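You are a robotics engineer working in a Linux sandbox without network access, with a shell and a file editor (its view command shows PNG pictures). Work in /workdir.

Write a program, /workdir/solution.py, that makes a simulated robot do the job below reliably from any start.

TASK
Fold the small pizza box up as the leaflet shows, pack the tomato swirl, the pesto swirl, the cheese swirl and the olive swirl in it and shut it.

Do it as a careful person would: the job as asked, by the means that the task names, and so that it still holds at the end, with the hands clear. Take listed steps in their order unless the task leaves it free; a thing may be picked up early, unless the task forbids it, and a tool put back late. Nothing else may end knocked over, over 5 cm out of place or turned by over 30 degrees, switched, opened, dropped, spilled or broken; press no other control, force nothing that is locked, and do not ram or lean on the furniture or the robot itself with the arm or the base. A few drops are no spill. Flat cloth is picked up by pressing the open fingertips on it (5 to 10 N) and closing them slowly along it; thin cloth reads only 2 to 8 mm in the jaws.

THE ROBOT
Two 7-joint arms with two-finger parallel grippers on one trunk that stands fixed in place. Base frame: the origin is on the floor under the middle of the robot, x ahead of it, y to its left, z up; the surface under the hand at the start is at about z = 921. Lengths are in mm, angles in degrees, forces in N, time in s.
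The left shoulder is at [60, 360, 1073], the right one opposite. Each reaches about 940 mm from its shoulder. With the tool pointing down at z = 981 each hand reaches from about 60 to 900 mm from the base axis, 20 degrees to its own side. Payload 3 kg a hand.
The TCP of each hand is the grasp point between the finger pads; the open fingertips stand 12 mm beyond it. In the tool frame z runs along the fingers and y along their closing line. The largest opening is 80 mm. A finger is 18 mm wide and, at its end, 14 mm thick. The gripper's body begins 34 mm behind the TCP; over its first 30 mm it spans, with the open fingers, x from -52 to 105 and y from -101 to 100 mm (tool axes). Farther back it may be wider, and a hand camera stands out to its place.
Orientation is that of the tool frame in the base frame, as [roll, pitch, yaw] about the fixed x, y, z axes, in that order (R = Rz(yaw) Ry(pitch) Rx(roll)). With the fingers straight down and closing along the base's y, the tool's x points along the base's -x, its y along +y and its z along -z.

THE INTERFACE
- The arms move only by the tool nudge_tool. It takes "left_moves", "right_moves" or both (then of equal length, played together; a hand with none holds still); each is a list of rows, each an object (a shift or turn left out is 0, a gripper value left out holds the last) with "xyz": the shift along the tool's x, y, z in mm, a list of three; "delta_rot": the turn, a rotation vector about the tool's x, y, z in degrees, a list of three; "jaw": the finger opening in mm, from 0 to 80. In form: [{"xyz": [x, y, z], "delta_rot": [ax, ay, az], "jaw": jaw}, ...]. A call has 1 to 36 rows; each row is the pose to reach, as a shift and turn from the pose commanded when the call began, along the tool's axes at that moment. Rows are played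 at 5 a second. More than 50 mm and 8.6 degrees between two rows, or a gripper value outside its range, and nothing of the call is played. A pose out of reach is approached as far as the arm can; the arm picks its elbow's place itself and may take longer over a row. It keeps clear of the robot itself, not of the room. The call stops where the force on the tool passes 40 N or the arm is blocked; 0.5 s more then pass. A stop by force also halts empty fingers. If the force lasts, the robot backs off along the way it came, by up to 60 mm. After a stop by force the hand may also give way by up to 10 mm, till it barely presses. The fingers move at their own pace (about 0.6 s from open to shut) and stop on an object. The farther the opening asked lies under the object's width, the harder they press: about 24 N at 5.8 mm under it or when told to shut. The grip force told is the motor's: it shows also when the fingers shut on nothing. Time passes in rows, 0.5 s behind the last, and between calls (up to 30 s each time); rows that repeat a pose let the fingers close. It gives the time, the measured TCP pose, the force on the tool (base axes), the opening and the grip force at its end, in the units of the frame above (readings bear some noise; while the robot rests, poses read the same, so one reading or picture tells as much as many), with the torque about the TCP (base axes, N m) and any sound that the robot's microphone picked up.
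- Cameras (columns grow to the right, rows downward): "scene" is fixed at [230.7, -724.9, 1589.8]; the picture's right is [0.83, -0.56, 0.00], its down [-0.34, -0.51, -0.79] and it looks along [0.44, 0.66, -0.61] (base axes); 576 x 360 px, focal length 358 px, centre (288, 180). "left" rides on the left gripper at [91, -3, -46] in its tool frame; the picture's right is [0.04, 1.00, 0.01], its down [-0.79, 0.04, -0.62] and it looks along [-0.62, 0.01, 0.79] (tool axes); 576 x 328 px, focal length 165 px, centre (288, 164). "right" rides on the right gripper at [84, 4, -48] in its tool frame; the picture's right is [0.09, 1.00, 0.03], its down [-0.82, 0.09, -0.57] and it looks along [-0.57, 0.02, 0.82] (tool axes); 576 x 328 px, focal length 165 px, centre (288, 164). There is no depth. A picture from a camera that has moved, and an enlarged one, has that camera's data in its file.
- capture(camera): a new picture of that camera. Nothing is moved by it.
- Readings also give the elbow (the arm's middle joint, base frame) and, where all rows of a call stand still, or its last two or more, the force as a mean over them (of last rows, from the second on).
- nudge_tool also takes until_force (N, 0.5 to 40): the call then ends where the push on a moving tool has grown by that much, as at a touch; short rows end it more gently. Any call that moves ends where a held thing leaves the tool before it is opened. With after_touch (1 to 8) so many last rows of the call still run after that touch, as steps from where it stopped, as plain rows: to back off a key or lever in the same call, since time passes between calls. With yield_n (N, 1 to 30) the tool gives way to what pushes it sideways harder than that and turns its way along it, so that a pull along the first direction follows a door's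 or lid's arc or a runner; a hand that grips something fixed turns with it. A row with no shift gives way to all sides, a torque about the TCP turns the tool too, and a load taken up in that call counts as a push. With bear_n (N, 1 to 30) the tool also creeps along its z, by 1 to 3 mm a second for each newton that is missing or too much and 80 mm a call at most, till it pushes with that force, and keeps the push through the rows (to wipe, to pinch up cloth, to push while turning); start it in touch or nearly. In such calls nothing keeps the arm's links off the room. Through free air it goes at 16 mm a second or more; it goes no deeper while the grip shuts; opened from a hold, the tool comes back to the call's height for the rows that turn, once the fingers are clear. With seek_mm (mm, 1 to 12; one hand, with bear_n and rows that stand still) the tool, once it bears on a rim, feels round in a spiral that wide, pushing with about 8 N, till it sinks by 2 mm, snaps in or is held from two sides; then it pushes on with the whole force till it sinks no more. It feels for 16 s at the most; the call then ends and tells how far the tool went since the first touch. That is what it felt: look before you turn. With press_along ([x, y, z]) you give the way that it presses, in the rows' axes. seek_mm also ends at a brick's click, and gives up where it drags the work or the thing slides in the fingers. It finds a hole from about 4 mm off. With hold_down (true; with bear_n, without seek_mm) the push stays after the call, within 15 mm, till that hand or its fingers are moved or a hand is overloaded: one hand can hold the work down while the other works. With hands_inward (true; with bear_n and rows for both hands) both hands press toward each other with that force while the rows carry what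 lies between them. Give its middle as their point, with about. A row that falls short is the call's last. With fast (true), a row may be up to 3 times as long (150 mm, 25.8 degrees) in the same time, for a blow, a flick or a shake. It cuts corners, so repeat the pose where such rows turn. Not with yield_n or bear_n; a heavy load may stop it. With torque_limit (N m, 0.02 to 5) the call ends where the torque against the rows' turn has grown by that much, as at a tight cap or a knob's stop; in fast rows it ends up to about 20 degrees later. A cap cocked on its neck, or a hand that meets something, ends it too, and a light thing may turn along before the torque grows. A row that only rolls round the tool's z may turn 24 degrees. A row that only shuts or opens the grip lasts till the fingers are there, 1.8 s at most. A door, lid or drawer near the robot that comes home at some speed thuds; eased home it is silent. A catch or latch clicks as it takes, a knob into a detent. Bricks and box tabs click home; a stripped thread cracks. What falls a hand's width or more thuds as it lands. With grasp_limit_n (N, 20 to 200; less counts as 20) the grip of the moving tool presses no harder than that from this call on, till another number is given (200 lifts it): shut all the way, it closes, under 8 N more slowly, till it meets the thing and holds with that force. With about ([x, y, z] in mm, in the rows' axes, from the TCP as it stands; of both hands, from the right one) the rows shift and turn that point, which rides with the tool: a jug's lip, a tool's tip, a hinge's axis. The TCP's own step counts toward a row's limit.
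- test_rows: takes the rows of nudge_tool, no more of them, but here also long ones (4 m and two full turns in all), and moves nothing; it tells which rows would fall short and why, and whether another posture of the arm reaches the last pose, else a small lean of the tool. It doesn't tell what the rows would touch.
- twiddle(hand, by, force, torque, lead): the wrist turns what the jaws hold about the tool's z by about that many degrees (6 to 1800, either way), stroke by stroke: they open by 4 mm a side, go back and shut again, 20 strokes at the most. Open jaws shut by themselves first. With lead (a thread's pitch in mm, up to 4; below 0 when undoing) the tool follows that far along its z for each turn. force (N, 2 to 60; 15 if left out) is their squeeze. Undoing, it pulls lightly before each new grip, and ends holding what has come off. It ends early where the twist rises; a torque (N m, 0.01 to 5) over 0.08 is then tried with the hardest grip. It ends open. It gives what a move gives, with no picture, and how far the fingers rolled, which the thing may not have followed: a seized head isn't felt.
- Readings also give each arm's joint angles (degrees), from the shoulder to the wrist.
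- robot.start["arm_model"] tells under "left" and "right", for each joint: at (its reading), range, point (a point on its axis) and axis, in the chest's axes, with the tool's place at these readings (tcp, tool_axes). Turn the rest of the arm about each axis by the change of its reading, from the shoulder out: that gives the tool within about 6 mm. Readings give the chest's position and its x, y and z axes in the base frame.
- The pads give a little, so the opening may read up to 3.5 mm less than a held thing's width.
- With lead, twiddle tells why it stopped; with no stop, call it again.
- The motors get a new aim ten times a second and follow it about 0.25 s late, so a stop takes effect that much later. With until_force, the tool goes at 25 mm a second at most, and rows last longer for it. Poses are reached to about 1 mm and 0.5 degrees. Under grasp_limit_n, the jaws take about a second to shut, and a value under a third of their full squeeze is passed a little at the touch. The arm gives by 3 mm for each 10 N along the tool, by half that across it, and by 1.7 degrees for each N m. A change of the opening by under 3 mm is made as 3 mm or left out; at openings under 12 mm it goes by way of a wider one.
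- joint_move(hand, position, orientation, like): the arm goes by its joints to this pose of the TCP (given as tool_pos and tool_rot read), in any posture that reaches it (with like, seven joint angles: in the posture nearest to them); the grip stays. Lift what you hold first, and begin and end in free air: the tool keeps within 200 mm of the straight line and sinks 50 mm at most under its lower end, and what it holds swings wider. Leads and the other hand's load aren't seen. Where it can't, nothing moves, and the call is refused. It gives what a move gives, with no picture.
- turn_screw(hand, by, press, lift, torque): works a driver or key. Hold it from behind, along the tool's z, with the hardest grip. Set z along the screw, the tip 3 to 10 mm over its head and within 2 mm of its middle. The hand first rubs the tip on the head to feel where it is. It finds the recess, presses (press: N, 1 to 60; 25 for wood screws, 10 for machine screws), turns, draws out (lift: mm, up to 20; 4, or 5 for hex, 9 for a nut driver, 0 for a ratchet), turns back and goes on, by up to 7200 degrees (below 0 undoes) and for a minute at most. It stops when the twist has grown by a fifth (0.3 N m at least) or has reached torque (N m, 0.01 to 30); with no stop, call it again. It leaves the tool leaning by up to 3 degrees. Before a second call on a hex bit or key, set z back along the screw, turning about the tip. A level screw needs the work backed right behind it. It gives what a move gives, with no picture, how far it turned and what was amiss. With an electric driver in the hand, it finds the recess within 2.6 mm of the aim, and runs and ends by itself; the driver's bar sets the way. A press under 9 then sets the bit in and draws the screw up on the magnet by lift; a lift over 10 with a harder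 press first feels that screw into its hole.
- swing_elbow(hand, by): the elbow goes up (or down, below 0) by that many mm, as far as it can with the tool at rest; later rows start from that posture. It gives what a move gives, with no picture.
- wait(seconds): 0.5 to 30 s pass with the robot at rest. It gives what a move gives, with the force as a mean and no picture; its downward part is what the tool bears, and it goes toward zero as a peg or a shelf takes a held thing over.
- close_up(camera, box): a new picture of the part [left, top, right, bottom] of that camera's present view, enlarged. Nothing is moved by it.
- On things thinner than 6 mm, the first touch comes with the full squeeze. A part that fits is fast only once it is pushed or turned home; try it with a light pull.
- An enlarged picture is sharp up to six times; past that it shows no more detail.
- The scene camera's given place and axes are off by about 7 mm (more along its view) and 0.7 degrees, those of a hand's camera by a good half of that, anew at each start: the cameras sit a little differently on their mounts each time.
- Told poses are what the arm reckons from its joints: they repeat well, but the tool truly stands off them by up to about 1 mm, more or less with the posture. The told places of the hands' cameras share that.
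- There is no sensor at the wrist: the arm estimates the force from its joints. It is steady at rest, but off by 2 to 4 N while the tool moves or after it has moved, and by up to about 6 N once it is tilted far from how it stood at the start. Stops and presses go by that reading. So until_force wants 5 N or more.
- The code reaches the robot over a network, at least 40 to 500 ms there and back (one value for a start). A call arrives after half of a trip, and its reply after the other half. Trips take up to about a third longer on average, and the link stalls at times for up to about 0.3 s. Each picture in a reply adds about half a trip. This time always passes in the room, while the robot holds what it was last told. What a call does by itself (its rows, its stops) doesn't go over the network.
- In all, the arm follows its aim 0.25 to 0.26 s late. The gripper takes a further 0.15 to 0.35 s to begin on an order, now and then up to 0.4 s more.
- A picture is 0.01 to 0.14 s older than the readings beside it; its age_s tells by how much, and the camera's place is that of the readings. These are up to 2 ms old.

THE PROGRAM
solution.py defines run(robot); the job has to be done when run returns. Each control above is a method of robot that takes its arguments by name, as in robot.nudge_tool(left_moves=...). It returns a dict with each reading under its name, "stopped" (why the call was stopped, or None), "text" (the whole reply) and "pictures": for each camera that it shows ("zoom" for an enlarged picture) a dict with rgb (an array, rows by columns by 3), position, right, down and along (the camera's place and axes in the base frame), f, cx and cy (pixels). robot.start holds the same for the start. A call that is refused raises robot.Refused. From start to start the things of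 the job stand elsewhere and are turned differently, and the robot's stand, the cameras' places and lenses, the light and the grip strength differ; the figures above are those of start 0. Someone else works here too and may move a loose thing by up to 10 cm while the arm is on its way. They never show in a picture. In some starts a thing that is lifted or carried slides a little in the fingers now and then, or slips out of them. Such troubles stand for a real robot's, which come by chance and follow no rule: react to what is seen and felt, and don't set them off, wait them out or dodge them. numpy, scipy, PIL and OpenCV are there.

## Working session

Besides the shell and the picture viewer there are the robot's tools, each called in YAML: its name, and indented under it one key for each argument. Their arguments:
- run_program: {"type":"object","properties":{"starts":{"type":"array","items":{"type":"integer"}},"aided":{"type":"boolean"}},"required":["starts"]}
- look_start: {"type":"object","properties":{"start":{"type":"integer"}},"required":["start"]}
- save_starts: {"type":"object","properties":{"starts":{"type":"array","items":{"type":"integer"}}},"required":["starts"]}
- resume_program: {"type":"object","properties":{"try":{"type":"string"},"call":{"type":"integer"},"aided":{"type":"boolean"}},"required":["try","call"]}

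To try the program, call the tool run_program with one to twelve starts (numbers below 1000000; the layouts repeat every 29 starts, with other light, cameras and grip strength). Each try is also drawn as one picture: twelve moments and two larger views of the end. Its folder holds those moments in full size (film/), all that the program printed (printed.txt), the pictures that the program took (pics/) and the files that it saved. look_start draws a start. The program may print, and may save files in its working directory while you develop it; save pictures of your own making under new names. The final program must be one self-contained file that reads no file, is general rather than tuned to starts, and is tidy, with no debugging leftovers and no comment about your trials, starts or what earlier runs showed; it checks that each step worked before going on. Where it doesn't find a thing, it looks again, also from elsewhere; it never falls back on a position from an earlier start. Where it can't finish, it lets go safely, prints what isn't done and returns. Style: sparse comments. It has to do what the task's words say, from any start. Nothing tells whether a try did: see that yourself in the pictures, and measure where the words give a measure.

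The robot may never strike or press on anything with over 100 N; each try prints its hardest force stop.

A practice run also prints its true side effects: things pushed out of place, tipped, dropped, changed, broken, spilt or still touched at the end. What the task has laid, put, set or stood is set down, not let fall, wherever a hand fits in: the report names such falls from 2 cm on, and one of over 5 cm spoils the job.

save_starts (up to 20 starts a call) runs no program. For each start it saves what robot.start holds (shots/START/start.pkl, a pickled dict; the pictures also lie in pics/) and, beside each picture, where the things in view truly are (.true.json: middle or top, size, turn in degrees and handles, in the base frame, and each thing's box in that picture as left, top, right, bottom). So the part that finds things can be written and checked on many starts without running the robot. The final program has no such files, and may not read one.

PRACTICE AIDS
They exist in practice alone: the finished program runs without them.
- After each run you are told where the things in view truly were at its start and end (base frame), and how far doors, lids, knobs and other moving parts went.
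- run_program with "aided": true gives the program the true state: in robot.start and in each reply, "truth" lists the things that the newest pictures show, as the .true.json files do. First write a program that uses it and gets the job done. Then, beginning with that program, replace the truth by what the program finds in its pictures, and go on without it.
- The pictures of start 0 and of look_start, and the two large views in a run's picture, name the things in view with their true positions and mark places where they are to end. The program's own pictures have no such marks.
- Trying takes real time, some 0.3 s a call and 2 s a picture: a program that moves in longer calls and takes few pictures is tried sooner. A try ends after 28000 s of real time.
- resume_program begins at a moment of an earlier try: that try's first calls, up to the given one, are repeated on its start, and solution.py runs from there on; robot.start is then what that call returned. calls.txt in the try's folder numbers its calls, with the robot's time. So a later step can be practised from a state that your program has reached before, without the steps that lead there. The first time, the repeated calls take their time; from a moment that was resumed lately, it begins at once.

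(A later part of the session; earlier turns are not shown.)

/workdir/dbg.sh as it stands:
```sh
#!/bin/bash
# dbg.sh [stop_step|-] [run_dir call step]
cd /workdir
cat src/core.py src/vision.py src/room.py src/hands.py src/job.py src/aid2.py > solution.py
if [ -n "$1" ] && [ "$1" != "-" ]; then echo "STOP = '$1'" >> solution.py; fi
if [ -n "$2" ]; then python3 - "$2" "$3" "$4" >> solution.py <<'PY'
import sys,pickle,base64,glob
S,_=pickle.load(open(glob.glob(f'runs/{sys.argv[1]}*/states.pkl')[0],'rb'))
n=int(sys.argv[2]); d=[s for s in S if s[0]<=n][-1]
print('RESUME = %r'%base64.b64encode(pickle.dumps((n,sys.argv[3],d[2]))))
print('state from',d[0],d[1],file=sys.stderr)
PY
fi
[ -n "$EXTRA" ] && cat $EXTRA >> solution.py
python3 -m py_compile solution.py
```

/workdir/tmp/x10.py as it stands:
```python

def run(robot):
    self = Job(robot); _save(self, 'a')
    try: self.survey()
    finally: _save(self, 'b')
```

```bash
cd /workdir && EXTRA=tmp/x10.py ./dbg.sh - && echo ok
```

```text
ok
```

run_program:
  starts: [3000,3002,3005,3007,3010,3012,3015,3017,3020,3022,3025,3027]
  aided: true

```text
start 3000: the program ran to its end; ended at 13 s after 10 calls; force stops 0; side effects: none; picture: runs/098_start3000/film.png
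truly, at the start (base frame, mm): small pizza box middle [577.0, -152.0, 918.0], turned -108.0 degrees; tomato swirl middle [569.0, 339.0, 939.0], turned -48.0 degrees; small pizza box inside top [579.0, -152.0, 920.0], turned -108.0 degrees; pesto swirl middle [616.0, 206.0, 939.0], turned 53.0 degrees; cheese swirl middle [686.0, 290.0, 939.0], turned 104.0 degrees; olive swirl middle [554.0, 269.0, 939.0], turned -18.0 degrees; small pizza box left front ear middle [501.0, -9.0, 918.0], turned to -0.0 degrees (shut 90.0, open 0.0); small pizza box front wall middle [466.0, -115.0, 918.0], turned to -0.0 degrees (shut 90.0, open 0.0); small pizza box left side middle [612.0, -45.0, 918.0], turned to 0.0 degrees (shut 90.0, open 0.0); small pizza box wall top middle [438.0, -106.0, 918.0], turned to -0.0 degrees (shut 90.0, open 0.0); small pizza box inner wall middle [411.0, -97.0, 918.0], turned to -0.0 degrees (shut 90.0, open 0.0); small serving board middle [602.0, 280.0, 922.0], turned -113.0 degrees; small pizza box right front ear middle [431.0, -221.0, 918.0], turned to -0.0 degrees (shut 90.0, open 0.0); small pizza box left back ear middle [723.0, -82.0, 918.0], turned to 0.0 degrees (shut 90.0, open 0.0); small pizza box right side middle [542.0, -258.0, 918.0], turned to 0.0 degrees (shut 90.0, open 0.0); small pizza box back wall middle [689.0, -188.0, 918.0], turned to -0.0 degrees (shut 90.0, open 0.0)
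truly, at the end (base frame, mm): small pizza box middle [577.0, -152.0, 918.0], turned -108.0 degrees; tomato swirl middle [569.0, 339.0, 939.0], turned -48.0 degrees; small pizza box inside top [579.0, -152.0, 920.0], turned -108.0 degrees; pesto swirl middle [616.0, 206.0, 939.0], turned 53.0 degrees; cheese swirl middle [686.0, 290.0, 939.0], turned 104.0 degrees; olive swirl middle [554.0, 269.0, 939.0], turned -18.0 degrees; pop-up socket tower middle [724.0, -523.0, 981.0], slid to 160.0 (shut 0.0, open -6.0); small serving board middle [602.0, 280.0, 922.0], turned -113.0 degrees; small pizza box right back ear middle [653.0, -295.0, 918.0], turned to 0.0 degrees (shut 90.0, open 0.0); small pizza box right lid wing middle [766.0, -321.0, 918.0], turned to 0.0 degrees (shut 90.0, open 0.0); box leaflet middle [927.0, 277.0, 1049.0], turned -86.0 degrees; small pizza box right side middle [542.0, -258.0, 918.0], turned to 0.0 degrees (shut 90.0, open 0.0); small pizza box left side middle [612.0, -45.0, 918.0], turned to 0.0 degrees (shut 90.0, open 0.0); small pizza box left front ear middle [501.0, -9.0, 918.0], turned to -0.0 degrees (shut 90.0, open 0.0); small pizza box back wall middle [689.0, -188.0, 918.0], turned to -0.0 degrees (shut 90.0, open 0.0); small pizza box lid middle [795.0, -223.0, 918.0], turned to 0.0 degrees (shut 90.0, open 0.0)
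truly, parts that move: small pizza box left front ear turns from 90 (shut) to 0 (open) degrees: -0 at the start, -0 to -0 on the way, -0 at the end; small pizza box front wall turns from 90 (shut) to 0 (open) degrees: -0 at the start, -0 to -0 on the way, -0 at the end; small pizza box left side turns from 90 (shut) to 0 (open) degrees: 0 at the start, 0 to 0 on the way, 0 at the end; small pizza box wall top turns from 90 (shut) to 0 (open) degrees: -0 at the start, -0 to -0 on the way, -0 at the end; small pizza box inner wall turns from 90 (shut) to 0 (open) degrees: -0 at the start, -0 to -0 on the way, -0 at the end; small pizza box right front ear turns from 90 (shut) to 0 (open) degrees: -0 at the start, -0 to -0 on the way, -0 at the end; small pizza box left back ear turns from 90 (shut) to 0 (open) degrees: 0 at the start, 0 to 0 on the way, 0 at the end; small pizza box right side turns from 90 (shut) to 0 (open) degrees: 0 at the start, 0 to 0 on the way, 0 at the end

start 3002: the program ran to its end; ended at 9 s after 10 calls; force stops 0; side effects: none; picture: runs/098_start3002/film.png
truly, at the start (base frame, mm): small pizza box middle [652.0, -165.0, 923.0], turned 55.0 degrees; tomato swirl middle [617.0, 194.0, 946.0], turned 0.0 degrees; small pizza box inside top [651.0, -164.0, 925.0], turned 55.0 degrees; pesto swirl middle [671.0, 247.0, 946.0], turned -160.0 degrees; cheese swirl middle [572.0, 295.0, 946.0], turned 114.0 degrees; olive swirl middle [671.0, 350.0, 946.0], turned 131.0 degrees; small pizza box left back ear middle [492.0, -190.0, 923.0], turned to 0.0 degrees (shut 90.0, open 0.0); small pizza box back wall middle [556.0, -98.0, 923.0], turned to -0.0 degrees (shut 90.0, open 0.0); small serving board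 middle [643.0, 271.0, 928.0], turned -166.0 degrees; small pizza box left lid wing middle [403.0, -114.0, 923.0], turned to 0.0 degrees (shut 90.0, open 0.0); small pizza box lid middle [465.0, -33.0, 923.0], turned to 0.0 degrees (shut 90.0, open 0.0); small pizza box left side middle [587.0, -257.0, 923.0], turned to 0.0 degrees (shut 90.0, open 0.0); small pizza box right back ear middle [621.0, -7.0, 923.0], turned to 0.0 degrees (shut 90.0, open 0.0); small pizza box right lid wing middle [521.0, 52.0, 923.0], turned to 0.0 degrees (shut 90.0, open 0.0); small pizza box lid flap middle [377.0, 29.0, 923.0], turned to 0.0 degrees (shut 90.0, open 0.0); small pizza box right side middle [717.0, -74.0, 923.0], turned to 0.0 degrees (shut 90.0, open 0.0)
truly, at the end (base frame, mm): small pizza box middle [652.0, -165.0, 923.0], turned 55.0 degrees; tomato swirl middle [617.0, 194.0, 946.0], turned 0.0 degrees; small pizza box inside top [651.0, -164.0, 925.0], turned 55.0 degrees; pesto swirl middle [671.0, 247.0, 946.0], turned -160.0 degrees; cheese swirl middle [572.0, 295.0, 946.0], turned 114.0 degrees; olive swirl middle [671.0, 350.0, 946.0], turned 131.0 degrees; pop-up socket tower middle [708.0, -604.0, 986.0], slid to 160.0 (shut 0.0, open -6.0); small serving board middle [643.0, 271.0, 928.0], turned -166.0 degrees; small pizza box left front ear middle [683.0, -325.0, 923.0], turned to -0.0 degrees (shut 90.0, open 0.0); small pizza box right back ear middle [621.0, -7.0, 923.0], turned to 0.0 degrees (shut 90.0, open 0.0); small pizza box right lid wing middle [521.0, 52.0, 923.0], turned to 0.0 degrees (shut 90.0, open 0.0); small pizza box left side middle [587.0, -257.0, 923.0], turned to 0.0 degrees (shut 90.0, open 0.0); small pizza box wall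 top middle [771.0, -250.0, 923.0], turned to -0.0 degrees (shut 90.0, open 0.0); small pizza box inner wall middle [794.0, -266.0, 923.0], turned to -0.0 degrees (shut 90.0, open 0.0); box leaflet middle [966.0, 167.0, 1055.0], turned -99.0 degrees; small pizza box front wall middle [748.0, -233.0, 923.0], turned to -0.0 degrees (shut 90.0, open 0.0)
truly, parts that move: small pizza box left back ear turns from 90 (shut) to 0 (open) degrees: 0 at the start, 0 to 0 on the way, 0 at the end; small pizza box back wall turns from 90 (shut) to 0 (open) degrees: -0 at the start, -0 to -0 on the way, -0 at the end; small pizza box left lid wing turns from 90 (shut) to 0 (open) degrees: 0 at the start, 0 to 0 on the way, 0 at the end; small pizza box lid turns from 90 (shut) to 0 (open) degrees: 0 at the start, 0 to 0 on the way, 0 at the end; small pizza box left side turns from 90 (shut) to 0 (open) degrees: 0 at the start, 0 to 0 on the way, 0 at the end; small pizza box right back ear turns from 90 (shut) to 0 (open) degrees: 0 at the start, 0 to 0 on the way, 0 at the end; small pizza box right lid wing turns from 90 (shut) to 0 (open) degrees: 0 at the start, 0 to 0 on the way, 0 at the end; small pizza box lid flap turns from 90 (shut) to 0 (open) degrees: 0 at the start, 0 to 0 on the way, 0 at the end

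start 3005: the program ran to its end; ended at 25 s after 20 calls; force stops 0; side effects: none; picture: runs/098_start3005/film.png
truly, at the start (base frame, mm): small pizza box middle [477.0, -269.0, 927.0], turned 83.0 degrees; tomato swirl middle [717.0, 299.0, 949.0], turned 61.0 degrees; small pizza box inside top [475.0, -269.0, 929.0], turned 83.0 degrees; pesto swirl middle [674.0, 195.0, 949.0], turned 66.0 degrees; cheese swirl middle [614.0, 245.0, 949.0], turned -60.0 degrees; olive swirl middle [648.0, 352.0, 949.0], turned 108.0 degrees; small pizza box right side middle [490.0, -157.0, 927.0], turned to -0.0 degrees (shut 90.0, open 0.0); small pizza box right front ear middle [606.0, -171.0, 927.0], turned to -0.0 degrees (shut 90.0, open 0.0); small pizza box front wall middle [594.0, -282.0, 927.0], turned to -0.0 degrees (shut 90.0, open 0.0); small pizza box right back ear middle [374.0, -144.0, 927.0], turned to 0.0 degrees (shut 90.0, open 0.0); small pizza box wall top middle [622.0, -285.0, 927.0], turned to -0.0 degrees (shut 90.0, open 0.0); small pizza box inner wall middle [651.0, -289.0, 927.0], turned to 0.0 degrees (shut 90.0, open 0.0); small serving board middle [670.0, 275.0, 932.0], turned -126.0 degrees; small pizza box back wall middle [361.0, -255.0, 927.0], turned to -0.0 degrees (shut 90.0, open 0.0); small pizza box left side middle [464.0, -380.0, 927.0], turned to -0.0 degrees (shut 90.0, open 0.0); small pizza box left front ear middle [581.0, -393.0, 927.0], turned to -0.0 degrees (shut 90.0, open 0.0)
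truly, at the end (base frame, mm): small pizza box middle [477.0, -269.0, 927.0], turned 83.0 degrees; tomato swirl middle [717.0, 299.0, 949.0], turned 61.0 degrees; small pizza box inside top [475.0, -269.0, 929.0], turned 83.0 degrees; pesto swirl middle [674.0, 195.0, 949.0], turned 66.0 degrees; cheese swirl middle [614.0, 245.0, 949.0], turned -60.0 degrees; olive swirl middle [648.0, 352.0, 949.0], turned 108.0 degrees; pop-up socket tower middle [599.0, -527.0, 990.0], slid to 160.0 (shut 0.0, open -6.0); small serving board middle [670.0, 275.0, 932.0], turned -126.0 degrees; small pizza box inner wall middle [651.0, -289.0, 927.0], turned to 0.0 degrees (shut 90.0, open 0.0); small pizza box wall top middle [622.0, -285.0, 927.0], turned to -0.0 degrees (shut 90.0, open 0.0); small pizza box left front ear middle [581.0, -393.0, 927.0], turned to -0.0 degrees (shut 90.0, open 0.0); small pizza box front wall middle [594.0, -282.0, 927.0], turned to -0.0 degrees (shut 90.0, open 0.0); small pizza box right front ear middle [606.0, -171.0, 927.0], turned to -0.0 degrees (shut 90.0, open 0.0); box leaflet middle [948.0, 165.0, 1058.0], turned -96.0 degrees; small pizza box left side middle [464.0, -380.0, 927.0], turned to -0.0 degrees (shut 90.0, open 0.0); small pizza box right side middle [490.0, -157.0, 927.0], turned to -0.0 degrees (shut 90.0, open 0.0)
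truly, parts that move: small pizza box right side turns from 90 (shut) to 0 (open) degrees: -0 at the start, -0 to -0 on the way, -0 at the end; small pizza box right front ear turns from 90 (shut) to 0 (open) degrees: -0 at the start, -0 to -0 on the way, -0 at the end; small pizza box front wall turns from 90 (shut) to 0 (open) degrees: -0 at the start, -0 to -0 on the way, -0 at the end; small pizza box right back ear turns from 90 (shut) to 0 (open) degrees: 0 at the start, 0 to 0 on the way, 0 at the end; small pizza box wall top turns from 90 (shut) to 0 (open) degrees: -0 at the start, -0 to -0 on the way, -0 at the end; small pizza box inner wall turns from 90 (shut) to 0 (open) degrees: 0 at the start, 0 to 0 on the way, 0 at the end; small pizza box back wall turns from 90 (shut) to 0 (open) degrees: -0 at the start, -0 to -0 on the way, -0 at the end; small pizza box left side turns from 90 (shut) to 0 (open) degrees: -0 at the start, -0 to -0 on the way, -0 at the end

start 3007: the program ran to its end; ended at 10 s after 10 calls; force stops 0; side effects: bm yoke tipped; bm yoke on the floor; picture: runs/098_start3007/film.png
truly, at the start (base frame, mm): small pizza box middle [580.0, -244.0, 935.0], turned 100.0 degrees; tomato swirl middle [578.0, 83.0, 959.0], turned 82.0 degrees; small pizza box inside top [578.0, -244.0, 937.0], turned 100.0 degrees; pesto swirl middle [683.0, 91.0, 959.0], turned -142.0 degrees; cheese swirl middle [557.0, 10.0, 959.0], turned 79.0 degrees; olive swirl middle [650.0, -10.0, 959.0], turned 116.0 degrees; small serving board middle [624.0, 43.0, 940.0], turned 174.0 degrees; small pizza box left back ear middle [485.0, -375.0, 935.0], turned to 0.0 degrees (shut 90.0, open 0.0); small pizza box left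 side middle [600.0, -354.0, 935.0], turned to 0.0 degrees (shut 90.0, open 0.0); small pizza box back wall middle [464.0, -265.0, 935.0], turned to -0.0 degrees (shut 90.0, open 0.0); small pizza box left lid wing middle [369.0, -386.0, 935.0], turned to 0.0 degrees (shut 90.0, open 0.0); small pizza box left front ear middle [715.0, -333.0, 935.0], turned to -0.0 degrees (shut 90.0, open 0.0); small pizza box lid middle [354.0, -285.0, 935.0], turned to 0.0 degrees (shut 90.0, open 0.0); small pizza box right front ear middle [675.0, -112.0, 935.0], turned to -0.0 degrees (shut 90.0, open 0.0); small pizza box front wall middle [695.0, -223.0, 935.0], turned to -0.0 degrees (shut 90.0, open 0.0); small pizza box right back ear middle [445.0, -154.0, 935.0], turned to 0.0 degrees (shut 90.0, open 0.0)
truly, at the end (base frame, mm): small pizza box middle [580.0, -244.0, 935.0], turned 100.0 degrees; tomato swirl middle [578.0, 83.0, 959.0], turned 82.0 degrees; small pizza box inside top [578.0, -244.0, 937.0], turned 100.0 degrees; pesto swirl middle [683.0, 91.0, 959.0], turned -142.0 degrees; cheese swirl middle [557.0, 10.0, 959.0], turned 79.0 degrees; olive swirl middle [650.0, -10.0, 959.0], turned 116.0 degrees; small pizza box left side middle [600.0, -354.0, 935.0], turned to 0.0 degrees (shut 90.0, open 0.0); small pizza box left front ear middle [715.0, -333.0, 935.0], turned to -0.0 degrees (shut 90.0, open 0.0); small serving board middle [624.0, 43.0, 940.0], turned 174.0 degrees; small pizza box left back ear middle [485.0, -375.0, 935.0], turned to 0.0 degrees (shut 90.0, open 0.0); pop-up socket tower middle [648.0, -693.0, 998.0], slid to 160.0 (shut 0.0, open -6.0); small pizza box front wall middle [695.0, -223.0, 935.0], turned to -0.0 degrees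 (shut 90.0, open 0.0); small pizza box wall top middle [723.0, -217.0, 935.0], turned to -0.0 degrees (shut 90.0, open 0.0); box leaflet middle [942.0, 15.0, 1067.0], turned -85.0 degrees; small pizza box inner wall middle [751.0, -212.0, 935.0], turned to -0.0 degrees (shut 90.0, open 0.0); small pizza box back wall middle [464.0, -265.0, 935.0], turned to -0.0 degrees (shut 90.0, open 0.0)
truly, parts that move: small pizza box left back ear turns from 90 (shut) to 0 (open) degrees: 0 at the start, 0 to 0 on the way, 0 at the end; small pizza box left side turns from 90 (shut) to 0 (open) degrees: 0 at the start, 0 to 0 on the way, 0 at the end; small pizza box back wall turns from 90 (shut) to 0 (open) degrees: -0 at the start, -0 to -0 on the way, -0 at the end; small pizza box left lid wing turns from 90 (shut) to 0 (open) degrees: 0 at the start, 0 to 0 on the way, 0 at the end; small pizza box left front ear turns from 90 (shut) to 0 (open) degrees: -0 at the start, -0 to -0 on the way, -0 at the end; small pizza box lid turns from 90 (shut) to 0 (open) degrees: 0 at the start, 0 to 0 on the way, 0 at the end; small pizza box right front ear turns from 90 (shut) to 0 (open) degrees: -0 at the start, -0 to -0 on the way, -0 at the end; small pizza box front wall turns from 90 (shut) to 0 (open) degrees: -0 at the start, -0 to -0 on the way, -0 at the end

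start 3010: the program ran to its end; ended at 9 s after 10 calls; force stops 0; side effects: none; picture: runs/098_start3010/film.png
truly, at the start (base frame, mm): small pizza box middle [641.0, -226.0, 918.0], turned 49.0 degrees; tomato swirl middle [736.0, 172.0, 942.0], turned 3.0 degrees; small pizza box inside top [640.0, -225.0, 919.0], turned 49.0 degrees; pesto swirl middle [792.0, 211.0, 942.0], turned 20.0 degrees; cheese swirl middle [676.0, 274.0, 942.0], turned 24.0 degrees; olive swirl middle [752.0, 317.0, 942.0], turned -91.0 degrees; small pizza box lid middle [467.0, -77.0, 918.0], turned to 0.0 degrees (shut 90.0, open 0.0); small pizza box left lid wing middle [398.0, -152.0, 918.0], turned to 0.0 degrees (shut 90.0, open 0.0); small pizza box back wall middle [552.0, -150.0, 918.0], turned to -0.0 degrees (shut 90.0, open 0.0); small pizza box left back ear middle [480.0, -235.0, 918.0], turned to 0.0 degrees (shut 90.0, open 0.0); small pizza box right lid wing middle [531.0, 3.0, 918.0], turned to 0.0 degrees (shut 90.0, open 0.0); small pizza box lid flap middle [385.0, -7.0, 918.0], turned to 0.0 degrees (shut 90.0, open 0.0); small pizza box right back ear middle [625.0, -65.0, 918.0], turned to 0.0 degrees (shut 90.0, open 0.0); small serving board middle [736.0, 239.0, 923.0], turned 32.0 degrees; small pizza box left side middle [568.0, -311.0, 918.0], turned to 0.0 degrees (shut 90.0, open 0.0); small pizza box right side middle [714.0, -141.0, 918.0], turned to 0.0 degrees (shut 90.0, open 0.0)
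truly, at the end (base frame, mm): small pizza box middle [641.0, -226.0, 918.0], turned 49.0 degrees; tomato swirl middle [736.0, 172.0, 942.0], turned 3.0 degrees; small pizza box inside top [640.0, -225.0, 919.0], turned 49.0 degrees; pesto swirl middle [792.0, 211.0, 942.0], turned 20.0 degrees; cheese swirl middle [676.0, 274.0, 942.0], turned 24.0 degrees; olive swirl middle [752.0, 317.0, 942.0], turned -91.0 degrees; small pizza box left front ear middle [658.0, -388.0, 918.0], turned to -0.0 degrees (shut 90.0, open 0.0); pop-up socket tower middle [769.0, -588.0, 981.0], slid to 160.0 (shut 0.0, open -6.0); small serving board middle [736.0, 239.0, 923.0], turned 32.0 degrees; small pizza box wall top middle [752.0, -321.0, 918.0], turned to -0.0 degrees (shut 90.0, open 0.0); small pizza box front wall middle [730.0, -302.0, 918.0], turned to -0.0 degrees (shut 90.0, open 0.0); small pizza box inner wall middle [774.0, -340.0, 918.0], turned to -0.0 degrees (shut 90.0, open 0.0); small pizza box left side middle [568.0, -311.0, 918.0], turned to 0.0 degrees (shut 90.0, open 0.0); small pizza box right lid wing middle [531.0, 3.0, 918.0], turned to 0.0 degrees (shut 90.0, open 0.0); small pizza box right back ear middle [625.0, -65.0, 918.0], turned to 0.0 degrees (shut 90.0, open 0.0); small pizza box right front ear middle [803.0, -217.0, 918.0], turned to -0.0 degrees (shut 90.0, open 0.0)
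truly, parts that move: small pizza box lid turns from 90 (shut) to 0 (open) degrees: 0 at the start, 0 to 0 on the way, 0 at the end; small pizza box left lid wing turns from 90 (shut) to 0 (open) degrees: 0 at the start, 0 to 0 on the way, 0 at the end; small pizza box back wall turns from 90 (shut) to 0 (open) degrees: -0 at the start, -0 to -0 on the way, -0 at the end; small pizza box left back ear turns from 90 (shut) to 0 (open) degrees: 0 at the start, 0 to 0 on the way, 0 at the end; small pizza box right lid wing turns from 90 (shut) to 0 (open) degrees: 0 at the start, 0 to 0 on the way, 0 at the end; small pizza box lid flap turns from 90 (shut) to 0 (open) degrees: 0 at the start, 0 to 0 on the way, 0 at the end; small pizza box right back ear turns from 90 (shut) to 0 (open) degrees: 0 at the start, 0 to 0 on the way, 0 at the end; small pizza box left side turns from 90 (shut) to 0 (open) degrees: 0 at the start, 0 to 0 on the way, 0 at the end

start 3012: the program ran to its end; ended at 10 s after 10 calls; force stops 0; side effects: none; picture: runs/098_start3012/film.png
truly, at the start (base frame, mm): small pizza box middle [739.0, -242.0, 924.0], turned 27.0 degrees; tomato swirl middle [695.0, 357.0, 946.0], turned -85.0 degrees; small pizza box inside top [738.0, -241.0, 926.0], turned 27.0 degrees; pesto swirl middle [738.0, 211.0, 946.0], turned -116.0 degrees; cheese swirl middle [652.0, 277.0, 946.0], turned 93.0 degrees; olive swirl middle [787.0, 326.0, 946.0], turned 65.0 degrees; small pizza box left lid wing middle [542.0, -82.0, 924.0], turned to 0.0 degrees (shut 90.0, open 0.0); small pizza box lid middle [634.0, -39.0, 924.0], turned to 0.0 degrees (shut 90.0, open 0.0); small pizza box left back ear middle [586.0, -190.0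, 924.0], turned to 0.0 degrees (shut 90.0, open 0.0); small pizza box lid flap middle [585.0, 57.0, 924.0], turned to 0.0 degrees (shut 90.0, open 0.0); small pizza box back wall middle [686.0, -138.0, 924.0], turned to -0.0 degrees (shut 90.0, open 0.0); small pizza box right lid wing middle [723.0, 11.0, 924.0], turned to 0.0 degrees (shut 90.0, open 0.0); small serving board middle [720.0, 280.0, 929.0], turned -110.0 degrees; small pizza box left side middle [639.0, -294.0, 924.0], turned to 0.0 degrees (shut 90.0, open 0.0); small pizza box right back ear middle [785.0, -87.0, 924.0], turned to 0.0 degrees (shut 90.0, open 0.0); small pizza box right side middle [839.0, -191.0, 924.0], turned to 0.0 degrees (shut 90.0, open 0.0)
truly, at the end (base frame, mm): small pizza box middle [739.0, -242.0, 924.0], turned 27.0 degrees; tomato swirl middle [695.0, 357.0, 946.0], turned -85.0 degrees; small pizza box inside top [738.0, -241.0, 926.0], turned 27.0 degrees; pesto swirl middle [738.0, 211.0, 946.0], turned -116.0 degrees; cheese swirl middle [652.0, 277.0, 946.0], turned 93.0 degrees; olive swirl middle [787.0, 326.0, 946.0], turned 65.0 degrees; pop-up socket tower middle [772.0, -489.0, 987.0], slid to 160.0 (shut 0.0, open -6.0); small pizza box left front ear middle [693.0, -398.0, 924.0], turned to -0.0 degrees (shut 90.0, open 0.0); small serving board middle [720.0, 280.0, 929.0], turned -110.0 degrees; small pizza box lid flap middle [585.0, 57.0, 924.0], turned to 0.0 degrees (shut 90.0, open 0.0); small pizza box left side middle [639.0, -294.0, 924.0], turned to 0.0 degrees (shut 90.0, open 0.0); small pizza box front wall middle [793.0, -347.0, 924.0], turned to -0.0 degrees (shut 90.0, open 0.0); small pizza box wall top middle [806.0, -372.0, 924.0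], turned to -0.0 degrees (shut 90.0, open 0.0); small pizza box inner wall middle [819.0, -398.0, 924.0], turned to -0.0 degrees (shut 90.0, open 0.0); small pizza box right lid wing middle [723.0, 11.0, 924.0], turned to 0.0 degrees (shut 90.0, open 0.0); small pizza box lid middle [634.0, -39.0, 924.0], turned to 0.0 degrees (shut 90.0, open 0.0)
truly, parts that move: small pizza box left lid wing turns from 90 (shut) to 0 (open) degrees: 0 at the start, 0 to 0 on the way, 0 at the end; small pizza box lid turns from 90 (shut) to 0 (open) degrees: 0 at the start, 0 to 0 on the way, 0 at the end; small pizza box left back ear turns from 90 (shut) to 0 (open) degrees: 0 at the start, 0 to 0 on the way, 0 at the end; small pizza box lid flap turns from 90 (shut) to 0 (open) degrees: 0 at the start, 0 to 0 on the way, 0 at the end; small pizza box back wall turns from 90 (shut) to 0 (open) degrees: -0 at the start, -0 to -0 on the way, -0 at the end; small pizza box right lid wing turns from 90 (shut) to 0 (open) degrees: 0 at the start, 0 to 0 on the way, 0 at the end; small pizza box left side turns from 90 (shut) to 0 (open) degrees: 0 at the start, 0 to 0 on the way, 0 at the end; small pizza box right back ear turns from 90 (shut) to 0 (open) degrees: 0 at the start, 0 to 0 on the way, 0 at the end

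start 3015: the program ran to its end; ended at 10 s after 10 calls; force stops 0; side effects: none; picture: runs/098_start3015/film.png
truly, at the start (base frame, mm): small pizza box middle [542.0, -102.0, 923.0], turned 106.0 degrees; tomato swirl middle [732.0, 317.0, 947.0], turned -141.0 degrees; small pizza box inside top [541.0, -103.0, 925.0], turned 106.0 degrees; pesto swirl middle [725.0, 231.0, 947.0], turned 147.0 degrees; cheese swirl middle [652.0, 239.0, 947.0], turned -136.0 degrees; olive swirl middle [651.0, 321.0, 947.0], turned 45.0 degrees; small pizza box right side middle [511.0, 5.0, 923.0], turned to 0.0 degrees (shut 90.0, open 0.0); small pizza box front wall middle [655.0, -69.0, 923.0], turned to -0.0 degrees (shut 90.0, open 0.0); small pizza box back wall middle [430.0, -136.0, 923.0], turned to -0.0 degrees (shut 90.0, open 0.0); small pizza box left side middle [574.0, -210.0, 923.0], turned to -0.0 degrees (shut 90.0, open 0.0); small pizza box wall top middle [683.0, -61.0, 923.0], turned to -0.0 degrees (shut 90.0, open 0.0); small pizza box right front ear middle [624.0, 38.0, 923.0], turned to -0.0 degrees (shut 90.0, open 0.0); small pizza box right back ear middle [399.0, -28.0, 923.0], turned to 0.0 degrees (shut 90.0, open 0.0); small pizza box inner wall middle [710.0, -53.0, 923.0], turned to 0.0 degrees (shut 90.0, open 0.0); small pizza box left front ear middle [687.0, -177.0, 923.0], turned to -0.0 degrees (shut 90.0, open 0.0); small pizza box left back ear middle [462.0, -243.0, 923.0], turned to 0.0 degrees (shut 90.0, open 0.0)
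truly, at the end (base frame, mm): small pizza box middle [542.0, -102.0, 923.0], turned 106.0 degrees; tomato swirl middle [732.0, 317.0, 947.0], turned -141.0 degrees; small pizza box inside top [541.0, -103.0, 925.0], turned 106.0 degrees; pesto swirl middle [725.0, 231.0, 947.0], turned 147.0 degrees; cheese swirl middle [652.0, 239.0, 947.0], turned -136.0 degrees; olive swirl middle [651.0, 321.0, 947.0], turned 45.0 degrees; pop-up socket tower middle [712.0, -498.0, 986.0], slid to 160.0 (shut 0.0, open -6.0); small pizza box right front ear middle [624.0, 38.0, 923.0], turned to -0.0 degrees (shut 90.0, open 0.0); small serving board middle [690.0, 296.0, 928.0], turned 87.0 degrees; small pizza box right side middle [511.0, 5.0, 923.0], turned to 0.0 degrees (shut 90.0, open 0.0); small pizza box inner wall middle [710.0, -53.0, 923.0], turned to 0.0 degrees (shut 90.0, open 0.0); small pizza box wall top middle [683.0, -61.0, 923.0], turned to -0.0 degrees (shut 90.0, open 0.0); small pizza box left side middle [574.0, -210.0, 923.0], turned to -0.0 degrees (shut 90.0, open 0.0); small pizza box front wall middle [655.0, -69.0, 923.0], turned to -0.0 degrees (shut 90.0, open 0.0); small pizza box left front ear middle [687.0, -177.0, 923.0], turned to -0.0 degrees (shut 90.0, open 0.0); box leaflet middle [986.0, 238.0, 1055.0], turned -94.0 degrees
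truly, parts that move: small pizza box right side turns from 90 (shut) to 0 (open) degrees: 0 at the start, 0 to 0 on the way, 0 at the end; small pizza box front wall turns from 90 (shut) to 0 (open) degrees: -0 at the start, -0 to -0 on the way, -0 at the end; small pizza box back wall turns from 90 (shut) to 0 (open) degrees: -0 at the start, -0 to -0 on the way, -0 at the end; small pizza box left side turns from 90 (shut) to 0 (open) degrees: -0 at the start, -0 to -0 on the way, -0 at the end; small pizza box wall top turns from 90 (shut) to 0 (open) degrees: -0 at the start, -0 to -0 on the way, -0 at the end; small pizza box right front ear turns from 90 (shut) to 0 (open) degrees: -0 at the start, -0 to -0 on the way, -0 at the end; small pizza box right back ear turns from 90 (shut) to 0 (open) degrees: 0 at the start, 0 to 0 on the way, 0 at the end; small pizza box inner wall turns from 90 (shut) to 0 (open) degrees: 0 at the start, 0 to 0 on the way, 0 at the end

start 3017: the program ran to its end; ended at 13 s after 10 calls; force stops 0; side effects: none; picture: runs/098_start3017/film.png
truly, at the start (base frame, mm): small pizza box middle [556.0, -290.0, 927.0], turned -44.0 degrees; tomato swirl middle [664.0, 213.0, 951.0], turned -161.0 degrees; small pizza box inside top [557.0, -289.0, 929.0], turned -44.0 degrees; pesto swirl middle [732.0, 266.0, 951.0], turned 15.0 degrees; cheese swirl middle [648.0, 313.0, 951.0], turned 91.0 degrees; olive swirl middle [705.0, 378.0, 951.0], turned 15.0 degrees; small pizza box left side middle [475.0, -212.0, 927.0], turned to 0.0 degrees (shut 90.0, open 0.0); small pizza box left back ear middle [557.0, -129.0, 927.0], turned to 0.0 degrees (shut 90.0, open 0.0); small pizza box left front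 ear middle [394.0, -296.0, 927.0], turned to -0.0 degrees (shut 90.0, open 0.0); small pizza box back wall middle [638.0, -206.0, 927.0], turned to -0.0 degrees (shut 90.0, open 0.0); small pizza box front wall middle [474.0, -374.0, 927.0], turned to -0.0 degrees (shut 90.0, open 0.0); small pizza box wall top middle [454.0, -395.0, 927.0], turned to -0.0 degrees (shut 90.0, open 0.0); small serving board middle [693.0, 294.0, 932.0], turned -153.0 degrees; small pizza box inner wall middle [434.0, -415.0, 927.0], turned to -0.0 degrees (shut 90.0, open 0.0); small pizza box right side middle [636.0, -369.0, 927.0], turned to 0.0 degrees (shut 90.0, open 0.0); small pizza box left lid wing middle [645.0, -52.0, 927.0], turned to 0.0 degrees (shut 90.0, open 0.0)
truly, at the end (base frame, mm): small pizza box middle [556.0, -290.0, 927.0], turned -44.0 degrees; tomato swirl middle [664.0, 213.0, 951.0], turned -161.0 degrees; small pizza box inside top [557.0, -289.0, 929.0], turned -44.0 degrees; pesto swirl middle [732.0, 266.0, 951.0], turned 15.0 degrees; cheese swirl middle [648.0, 313.0, 951.0], turned 91.0 degrees; olive swirl middle [705.0, 378.0, 951.0], turned 15.0 degrees; pop-up socket tower middle [637.0, -544.0, 990.0], slid to 160.0 (shut 0.0, open -6.0); small pizza box right side middle [636.0, -369.0, 927.0], turned to 0.0 degrees (shut 90.0, open 0.0); small pizza box right front ear middle [554.0, -453.0, 927.0], turned to -0.0 degrees (shut 90.0, open 0.0); small serving board middle [693.0, 294.0, 932.0], turned -153.0 degrees; small pizza box right back ear middle [717.0, -285.0, 927.0], turned to 0.0 degrees (shut 90.0, open 0.0); small pizza box front wall middle [474.0, -374.0, 927.0], turned to -0.0 degrees (shut 90.0, open 0.0); box leaflet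 middle [960.0, 184.0, 1058.0], turned -101.0 degrees; small pizza box wall top middle [454.0, -395.0, 927.0], turned to -0.0 degrees (shut 90.0, open 0.0); small pizza box left lid wing middle [645.0, -52.0, 927.0], turned to 0.0 degrees (shut 90.0, open 0.0); small pizza box back wall middle [638.0, -206.0, 927.0], turned to -0.0 degrees (shut 90.0, open 0.0)
truly, parts that move: small pizza box left side turns from 90 (shut) to 0 (open) degrees: 0 at the start, 0 to 0 on the way, 0 at the end; small pizza box left back ear turns from 90 (shut) to 0 (open) degrees: 0 at the start, 0 to 0 on the way, 0 at the end; small pizza box left front ear turns from 90 (shut) to 0 (open) degrees: -0 at the start, -0 to -0 on the way, -0 at the end; small pizza box back wall turns from 90 (shut) to 0 (open) degrees: -0 at the start, -0 to -0 on the way, -0 at the end; small pizza box front wall turns from 90 (shut) to 0 (open) degrees: -0 at the start, -0 to -0 on the way, -0 at the end; small pizza box wall top turns from 90 (shut) to 0 (open) degrees: -0 at the start, -0 to -0 on the way, -0 at the end; small pizza box inner wall turns from 90 (shut) to 0 (open) degrees: -0 at the start, -0 to -0 on the way, -0 at the end; small pizza box right side turns from 90 (shut) to 0 (open) degrees: 0 at the start, 0 to 0 on the way, 0 at the end

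start 3020: the program ran to its end; ended at 10 s after 10 calls; force stops 0; side effects: none; picture: runs/098_start3020/film.png
truly, at the start (base frame, mm): small pizza box middle [611.0, -277.0, 923.0], turned 41.0 degrees; tomato swirl middle [808.0, 194.0, 946.0], turned 105.0 degrees; small pizza box inside top [610.0, -276.0, 924.0], turned 41.0 degrees; pesto swirl middle [709.0, 182.0, 946.0], turned 80.0 degrees; cheese swirl middle [793.0, 105.0, 946.0], turned 162.0 degrees; olive swirl middle [680.0, 124.0, 946.0], turned 26.0 degrees; small pizza box back wall middle [535.0, -188.0, 923.0], turned to -0.0 degrees (shut 90.0, open 0.0); small pizza box right back ear middle [620.0, -116.0, 923.0], turned to 0.0 degrees (shut 90.0, open 0.0); small pizza box right side middle [697.0, -204.0, 923.0], turned to 0.0 degrees (shut 90.0, open 0.0); small pizza box left back ear middle [450.0, -261.0, 923.0], turned to 0.0 degrees (shut 90.0, open 0.0); small pizza box left side middle [526.0, -350.0, 923.0], turned to 0.0 degrees (shut 90.0, open 0.0); small pizza box lid middle [462.0, -103.0, 923.0], turned to 0.0 degrees (shut 90.0, open 0.0); small pizza box right lid wing middle [537.0, -34.0, 923.0], turned to 0.0 degrees (shut 90.0, open 0.0); small pizza box front wall middle [688.0, -366.0, 923.0], turned to -0.0 degrees (shut 90.0, open 0.0); small pizza box left lid wing middle [383.0, -167.0, 923.0], turned to 0.0 degrees (shut 90.0, open 0.0); small pizza box right front ear middle [773.0, -293.0, 923.0], turned to -0.0 degrees (shut 90.0, open 0.0)
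truly, at the end (base frame, mm): small pizza box middle [611.0, -277.0, 923.0], turned 41.0 degrees; tomato swirl middle [808.0, 194.0, 946.0], turned 105.0 degrees; small pizza box inside top [610.0, -276.0, 924.0], turned 41.0 degrees; pesto swirl middle [709.0, 182.0, 946.0], turned 80.0 degrees; cheese swirl middle [793.0, 105.0, 946.0], turned 162.0 degrees; olive swirl middle [680.0, 124.0, 946.0], turned 26.0 degrees; small pizza box wall top middle [706.0, -388.0, 923.0], turned to -0.0 degrees (shut 90.0, open 0.0); small pizza box front wall middle [688.0, -366.0, 923.0], turned to -0.0 degrees (shut 90.0, open 0.0); small pizza box left front ear middle [603.0, -439.0, 923.0], turned to -0.0 degrees (shut 90.0, open 0.0); small pizza box inner wall middle [725.0, -410.0, 923.0], turned to -0.0 degrees (shut 90.0, open 0.0); small serving board middle [746.0, 163.0, 928.0], turned 90.0 degrees; small pizza box left side middle [526.0, -350.0, 923.0], turned to 0.0 degrees (shut 90.0, open 0.0); small pizza box right front ear middle [773.0, -293.0, 923.0], turned to -0.0 degrees (shut 90.0, open 0.0); pop-up socket tower middle [734.0, -670.0, 985.0], slid to 160.0 (shut 0.0, open -6.0); small pizza box right side middle [697.0, -204.0, 923.0], turned to 0.0 degrees (shut 90.0, open 0.0); small pizza box right lid wing middle [537.0, -34.0, 923.0], turned to 0.0 degrees (shut 90.0, open 0.0)
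truly, parts that move: small pizza box back wall turns from 90 (shut) to 0 (open) degrees: -0 at the start, -0 to -0 on the way, -0 at the end; small pizza box right back ear turns from 90 (shut) to 0 (open) degrees: 0 at the start, 0 to 0 on the way, 0 at the end; small pizza box right side turns from 90 (shut) to 0 (open) degrees: 0 at the start, 0 to 0 on the way, 0 at the end; small pizza box left back ear turns from 90 (shut) to 0 (open) degrees: 0 at the start, 0 to 0 on the way, 0 at the end; small pizza box left side turns from 90 (shut) to 0 (open) degrees: 0 at the start, 0 to 0 on the way, 0 at the end; small pizza box lid turns from 90 (shut) to 0 (open) degrees: 0 at the start, 0 to 0 on the way, 0 at the end; small pizza box right lid wing turns from 90 (shut) to 0 (open) degrees: 0 at the start, 0 to 0 on the way, 0 at the end; small pizza box front wall turns from 90 (shut) to 0 (open) degrees: -0 at the start, -0 to -0 on the way, -0 at the end

start 3022: the program ran to its end; ended at 12 s after 10 calls; force stops 0; side effects: none; picture: runs/098_start3022/film.png
truly, at the start (base frame, mm): small pizza box middle [543.0, -342.0, 933.0], turned -36.0 degrees; tomato swirl middle [492.0, 261.0, 957.0], turned 113.0 degrees; small pizza box inside top [544.0, -341.0, 935.0], turned -36.0 degrees; pesto swirl middle [629.0, 225.0, 957.0], turned -148.0 degrees; cheese swirl middle [589.0, 293.0, 957.0], turned -141.0 degrees; olive swirl middle [574.0, 162.0, 957.0], turned -171.0 degrees; small pizza box left side middle [452.0, -276.0, 933.0], turned to 0.0 degrees (shut 90.0, open 0.0); small pizza box left back ear middle [521.0, -182.0, 933.0], turned to 0.0 degrees (shut 90.0, open 0.0); small pizza box back wall middle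 [612.0, -248.0, 933.0], turned to -0.0 degrees (shut 90.0, open 0.0); small pizza box left front ear middle [383.0, -371.0, 933.0], turned to -0.0 degrees (shut 90.0, open 0.0); small pizza box front wall middle [474.0, -437.0, 933.0], turned to -0.0 degrees (shut 90.0, open 0.0); small pizza box right side middle [634.0, -408.0, 933.0], turned to 0.0 degrees (shut 90.0, open 0.0); small pizza box right back ear middle [702.0, -314.0, 933.0], turned to 0.0 degrees (shut 90.0, open 0.0); small pizza box left lid wing middle [598.0, -94.0, 933.0], turned to 0.0 degrees (shut 90.0, open 0.0); small pizza box lid middle [678.0, -157.0, 933.0], turned to 0.0 degrees (shut 90.0, open 0.0); small pizza box wall top middle [457.0, -460.0, 933.0], turned to -0.0 degrees (shut 90.0, open 0.0)
truly, at the end (base frame, mm): small pizza box middle [543.0, -342.0, 933.0], turned -36.0 degrees; tomato swirl middle [492.0, 261.0, 957.0], turned 113.0 degrees; small pizza box inside top [544.0, -341.0, 935.0], turned -36.0 degrees; pesto swirl middle [629.0, 225.0, 957.0], turned -148.0 degrees; cheese swirl middle [589.0, 293.0, 957.0], turned -141.0 degrees; olive swirl middle [574.0, 162.0, 957.0], turned -171.0 degrees; pop-up socket tower middle [675.0, -558.0, 996.0], slid to 160.0 (shut 0.0, open -6.0); box leaflet middle [866.0, 200.0, 1064.0], turned -84.0 degrees; small pizza box right side middle [634.0, -408.0, 933.0], turned to 0.0 degrees (shut 90.0, open 0.0); small serving board middle [581.0, 247.0, 938.0], turned 42.0 degrees; small pizza box right back ear middle [702.0, -314.0, 933.0], turned to 0.0 degrees (shut 90.0, open 0.0); small pizza box right front ear middle [564.0, -503.0, 933.0], turned to -0.0 degrees (shut 90.0, open 0.0); small pizza box back wall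 middle [612.0, -248.0, 933.0], turned to -0.0 degrees (shut 90.0, open 0.0); small pizza box front wall middle [474.0, -437.0, 933.0], turned to -0.0 degrees (shut 90.0, open 0.0); small pizza box wall top middle [457.0, -460.0, 933.0], turned to -0.0 degrees (shut 90.0, open 0.0); small pizza box inner wall middle [440.0, -483.0, 933.0], turned to -0.0 degrees (shut 90.0, open 0.0)
truly, parts that move: small pizza box left side turns from 90 (shut) to 0 (open) degrees: 0 at the start, 0 to 0 on the way, 0 at the end; small pizza box left back ear turns from 90 (shut) to 0 (open) degrees: 0 at the start, 0 to 0 on the way, 0 at the end; small pizza box back wall turns from 90 (shut) to 0 (open) degrees: -0 at the start, -0 to -0 on the way, -0 at the end; small pizza box left front ear turns from 90 (shut) to 0 (open) degrees: -0 at the start, -0 to -0 on the way, -0 at the end; small pizza box front wall turns from 90 (shut) to 0 (open) degrees: -0 at the start, -0 to -0 on the way, -0 at the end; small pizza box right side turns from 90 (shut) to 0 (open) degrees: 0 at the start, 0 to 0 on the way, 0 at the end; small pizza box right back ear turns from 90 (shut) to 0 (open) degrees: 0 at the start, 0 to 0 on the way, 0 at the end; small pizza box left lid wing turns from 90 (shut) to 0 (open) degrees: 0 at the start, 0 to 0 on the way, 0 at the end

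start 3025: the program ran to its end; ended at 13 s after 10 calls; force stops 0; side effects: none; picture: runs/098_start3025/film.png
truly, at the start (base frame, mm): small pizza box middle [717.0, -358.0, 933.0], turned 29.0 degrees; tomato swirl middle [756.0, 96.0, 955.0], turned -134.0 degrees; small pizza box inside top [716.0, -357.0, 935.0], turned 29.0 degrees; pesto swirl middle [661.0, 87.0, 955.0], turned 7.0 degrees; cheese swirl middle [637.0, 198.0, 955.0], turned -65.0 degrees; olive swirl middle [734.0, 187.0, 955.0], turned 145.0 degrees; small pizza box left back ear middle [562.0, -312.0, 933.0], turned to 0.0 degrees (shut 90.0, open 0.0); small pizza box left side middle [619.0, -413.0, 933.0], turned to 0.0 degrees (shut 90.0, open 0.0); small pizza box back wall middle [659.0, -256.0, 933.0], turned to -0.0 degrees (shut 90.0, open 0.0); small pizza box left lid wing middle [514.0, -206.0, 933.0], turned to 0.0 degrees (shut 90.0, open 0.0); small pizza box left front ear middle [677.0, -516.0, 933.0], turned to -0.0 degrees (shut 90.0, open 0.0); pop-up socket tower middle [645.0, -611.0, 996.0], slid to 160.0 (shut 0.0, open -6.0); small pizza box lid middle [604.0, -159.0, 933.0], turned to 0.0 degrees (shut 90.0, open 0.0); small pizza box front wall middle [774.0, -461.0, 933.0], turned to -0.0 degrees (shut 90.0, open 0.0); small pizza box wall top middle [788.0, -486.0, 933.0], turned to -0.0 degrees (shut 90.0, open 0.0); small pizza box right back ear middle [757.0, -202.0, 933.0], turned to 0.0 degrees (shut 90.0, open 0.0)
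truly, at the end (base frame, mm): small pizza box middle [717.0, -358.0, 933.0], turned 29.0 degrees; tomato swirl middle [756.0, 96.0, 955.0], turned -134.0 degrees; small pizza box inside top [716.0, -357.0, 935.0], turned 29.0 degrees; pesto swirl middle [661.0, 87.0, 955.0], turned 7.0 degrees; cheese swirl middle [637.0, 198.0, 955.0], turned -65.0 degrees; olive swirl middle [734.0, 187.0, 955.0], turned 145.0 degrees; small serving board middle [693.0, 152.0, 938.0], turned -75.0 degrees; pop-up socket tower middle [645.0, -611.0, 996.0], slid to 160.0 (shut 0.0, open -6.0); small pizza box left side middle [619.0, -413.0, 933.0], turned to 0.0 degrees (shut 90.0, open 0.0); small pizza box left front ear middle [677.0, -516.0, 933.0], turned to -0.0 degrees (shut 90.0, open 0.0); small pizza box front wall middle [774.0, -461.0, 933.0], turned to -0.0 degrees (shut 90.0, open 0.0); small pizza box wall top middle [788.0, -486.0, 933.0], turned to -0.0 degrees (shut 90.0, open 0.0); small pizza box left back ear middle [562.0, -312.0, 933.0], turned to 0.0 degrees (shut 90.0, open 0.0); small pizza box back wall middle [659.0, -256.0, 933.0], turned to -0.0 degrees (shut 90.0, open 0.0); small pizza box inner wall middle [802.0, -510.0, 933.0], turned to -0.0 degrees (shut 90.0, open 0.0); small pizza box right side middle [814.0, -303.0, 933.0], turned to 0.0 degrees (shut 90.0, open 0.0)
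truly, parts that move: small pizza box left back ear turns from 90 (shut) to 0 (open) degrees: 0 at the start, 0 to 0 on the way, 0 at the end; small pizza box left side turns from 90 (shut) to 0 (open) degrees: 0 at the start, 0 to 0 on the way, 0 at the end; small pizza box back wall turns from 90 (shut) to 0 (open) degrees: -0 at the start, -0 to -0 on the way, -0 at the end; small pizza box left lid wing turns from 90 (shut) to 0 (open) degrees: 0 at the start, 0 to 0 on the way, 0 at the end; small pizza box left front ear turns from 90 (shut) to 0 (open) degrees: -0 at the start, -0 to -0 on the way, -0 at the end; pop-up socket tower slides from 0 (shut) to -6 (open) mm: 160 at the start, 160 to 160 on the way, 160 at the end; small pizza box lid turns from 90 (shut) to 0 (open) degrees: 0 at the start, 0 to 0 on the way, 0 at the end; small pizza box front wall turns from 90 (shut) to 0 (open) degrees: -0 at the start, -0 to -0 on the way, -0 at the end

start 3027: the program ran to its end; ended at 12 s after 10 calls; force stops 0; side effects: bm plunger tipped; picture: runs/098_start3027/film.png
truly, at the start (base frame, mm): small pizza box middle [706.0, -202.0, 921.0], turned 121.0 degrees; tomato swirl middle [776.0, 222.0, 943.0], turned -111.0 degrees; small pizza box inside top [704.0, -203.0, 922.0], turned 121.0 degrees; pesto swirl middle [858.0, 227.0, 943.0], turned 54.0 degrees; cheese swirl middle [846.0, 321.0, 943.0], turned -61.0 degrees; olive swirl middle [720.0, 280.0, 943.0], turned 130.0 degrees; small pizza box back wall middle [606.0, -262.0, 921.0], turned to -0.0 degrees (shut 90.0, open 0.0); small pizza box right back ear middle [548.0, -166.0, 921.0], turned to 0.0 degrees (shut 90.0, open 0.0); small pizza box left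 back ear middle [664.0, -358.0, 921.0], turned to 0.0 degrees (shut 90.0, open 0.0); small pizza box right side middle [648.0, -106.0, 921.0], turned to 0.0 degrees (shut 90.0, open 0.0); small pizza box left side middle [764.0, -298.0, 921.0], turned to 0.0 degrees (shut 90.0, open 0.0); small pizza box lid middle [510.0, -320.0, 921.0], turned to 0.0 degrees (shut 90.0, open 0.0); small pizza box right lid wing middle [454.0, -235.0, 921.0], turned to 0.0 degrees (shut 90.0, open 0.0); small pizza box left lid wing middle [560.0, -409.0, 921.0], turned to 0.0 degrees (shut 90.0, open 0.0); small pizza box front wall middle [806.0, -141.0, 921.0], turned to -0.0 degrees (shut 90.0, open 0.0); small serving board middle [798.0, 269.0, 926.0], turned -75.0 degrees
truly, at the end (base frame, mm): small pizza box middle [706.0, -202.0, 921.0], turned 121.0 degrees; tomato swirl middle [776.0, 222.0, 943.0], turned -111.0 degrees; small pizza box inside top [704.0, -203.0, 922.0], turned 121.0 degrees; pesto swirl middle [858.0, 227.0, 943.0], turned 54.0 degrees; cheese swirl middle [846.0, 321.0, 943.0], turned -61.0 degrees; olive swirl middle [720.0, 280.0, 943.0], turned 130.0 degrees; pop-up socket tower middle [768.0, -529.0, 984.0], slid to 160.0 (shut 0.0, open -6.0); small pizza box left back ear middle [664.0, -358.0, 921.0], turned to 0.0 degrees (shut 90.0, open 0.0); small pizza box left lid wing middle [560.0, -409.0, 921.0], turned to 0.0 degrees (shut 90.0, open 0.0); small pizza box left side middle [764.0, -298.0, 921.0], turned to 0.0 degrees (shut 90.0, open 0.0); small serving board middle [798.0, 269.0, 926.0], turned -75.0 degrees; small pizza box back wall middle [606.0, -262.0, 921.0], turned to -0.0 degrees (shut 90.0, open 0.0); small pizza box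 lid middle [510.0, -320.0, 921.0], turned to 0.0 degrees (shut 90.0, open 0.0); small pizza box right front ear middle [749.0, -45.0, 921.0], turned to -0.0 degrees (shut 90.0, open 0.0); small pizza box lid flap middle [418.0, -376.0, 921.0], turned to 0.0 degrees (shut 90.0, open 0.0); small pizza box right side middle [648.0, -106.0, 921.0], turned to 0.0 degrees (shut 90.0, open 0.0)
truly, parts that move: small pizza box back wall turns from 90 (shut) to 0 (open) degrees: -0 at the start, -0 to -0 on the way, -0 at the end; small pizza box right back ear turns from 90 (shut) to 0 (open) degrees: 0 at the start, 0 to 0 on the way, 0 at the end; small pizza box left back ear turns from 90 (shut) to 0 (open) degrees: 0 at the start, 0 to 0 on the way, 0 at the end; small pizza box right side turns from 90 (shut) to 0 (open) degrees: 0 at the start, 0 to 0 on the way, 0 at the end; small pizza box left side turns from 90 (shut) to 0 (open) degrees: 0 at the start, 0 to 0 on the way, 0 at the end; small pizza box lid turns from 90 (shut) to 0 (open) degrees: 0 at the start, 0 to 0 on the way, 0 at the end; small pizza box right lid wing turns from 90 (shut) to 0 (open) degrees: 0 at the start, 0 to 0 on the way, 0 at the end; small pizza box left lid wing turns from 90 (shut) to 0 (open) degrees: 0 at the start, 0 to 0 on the way, 0 at the end
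```

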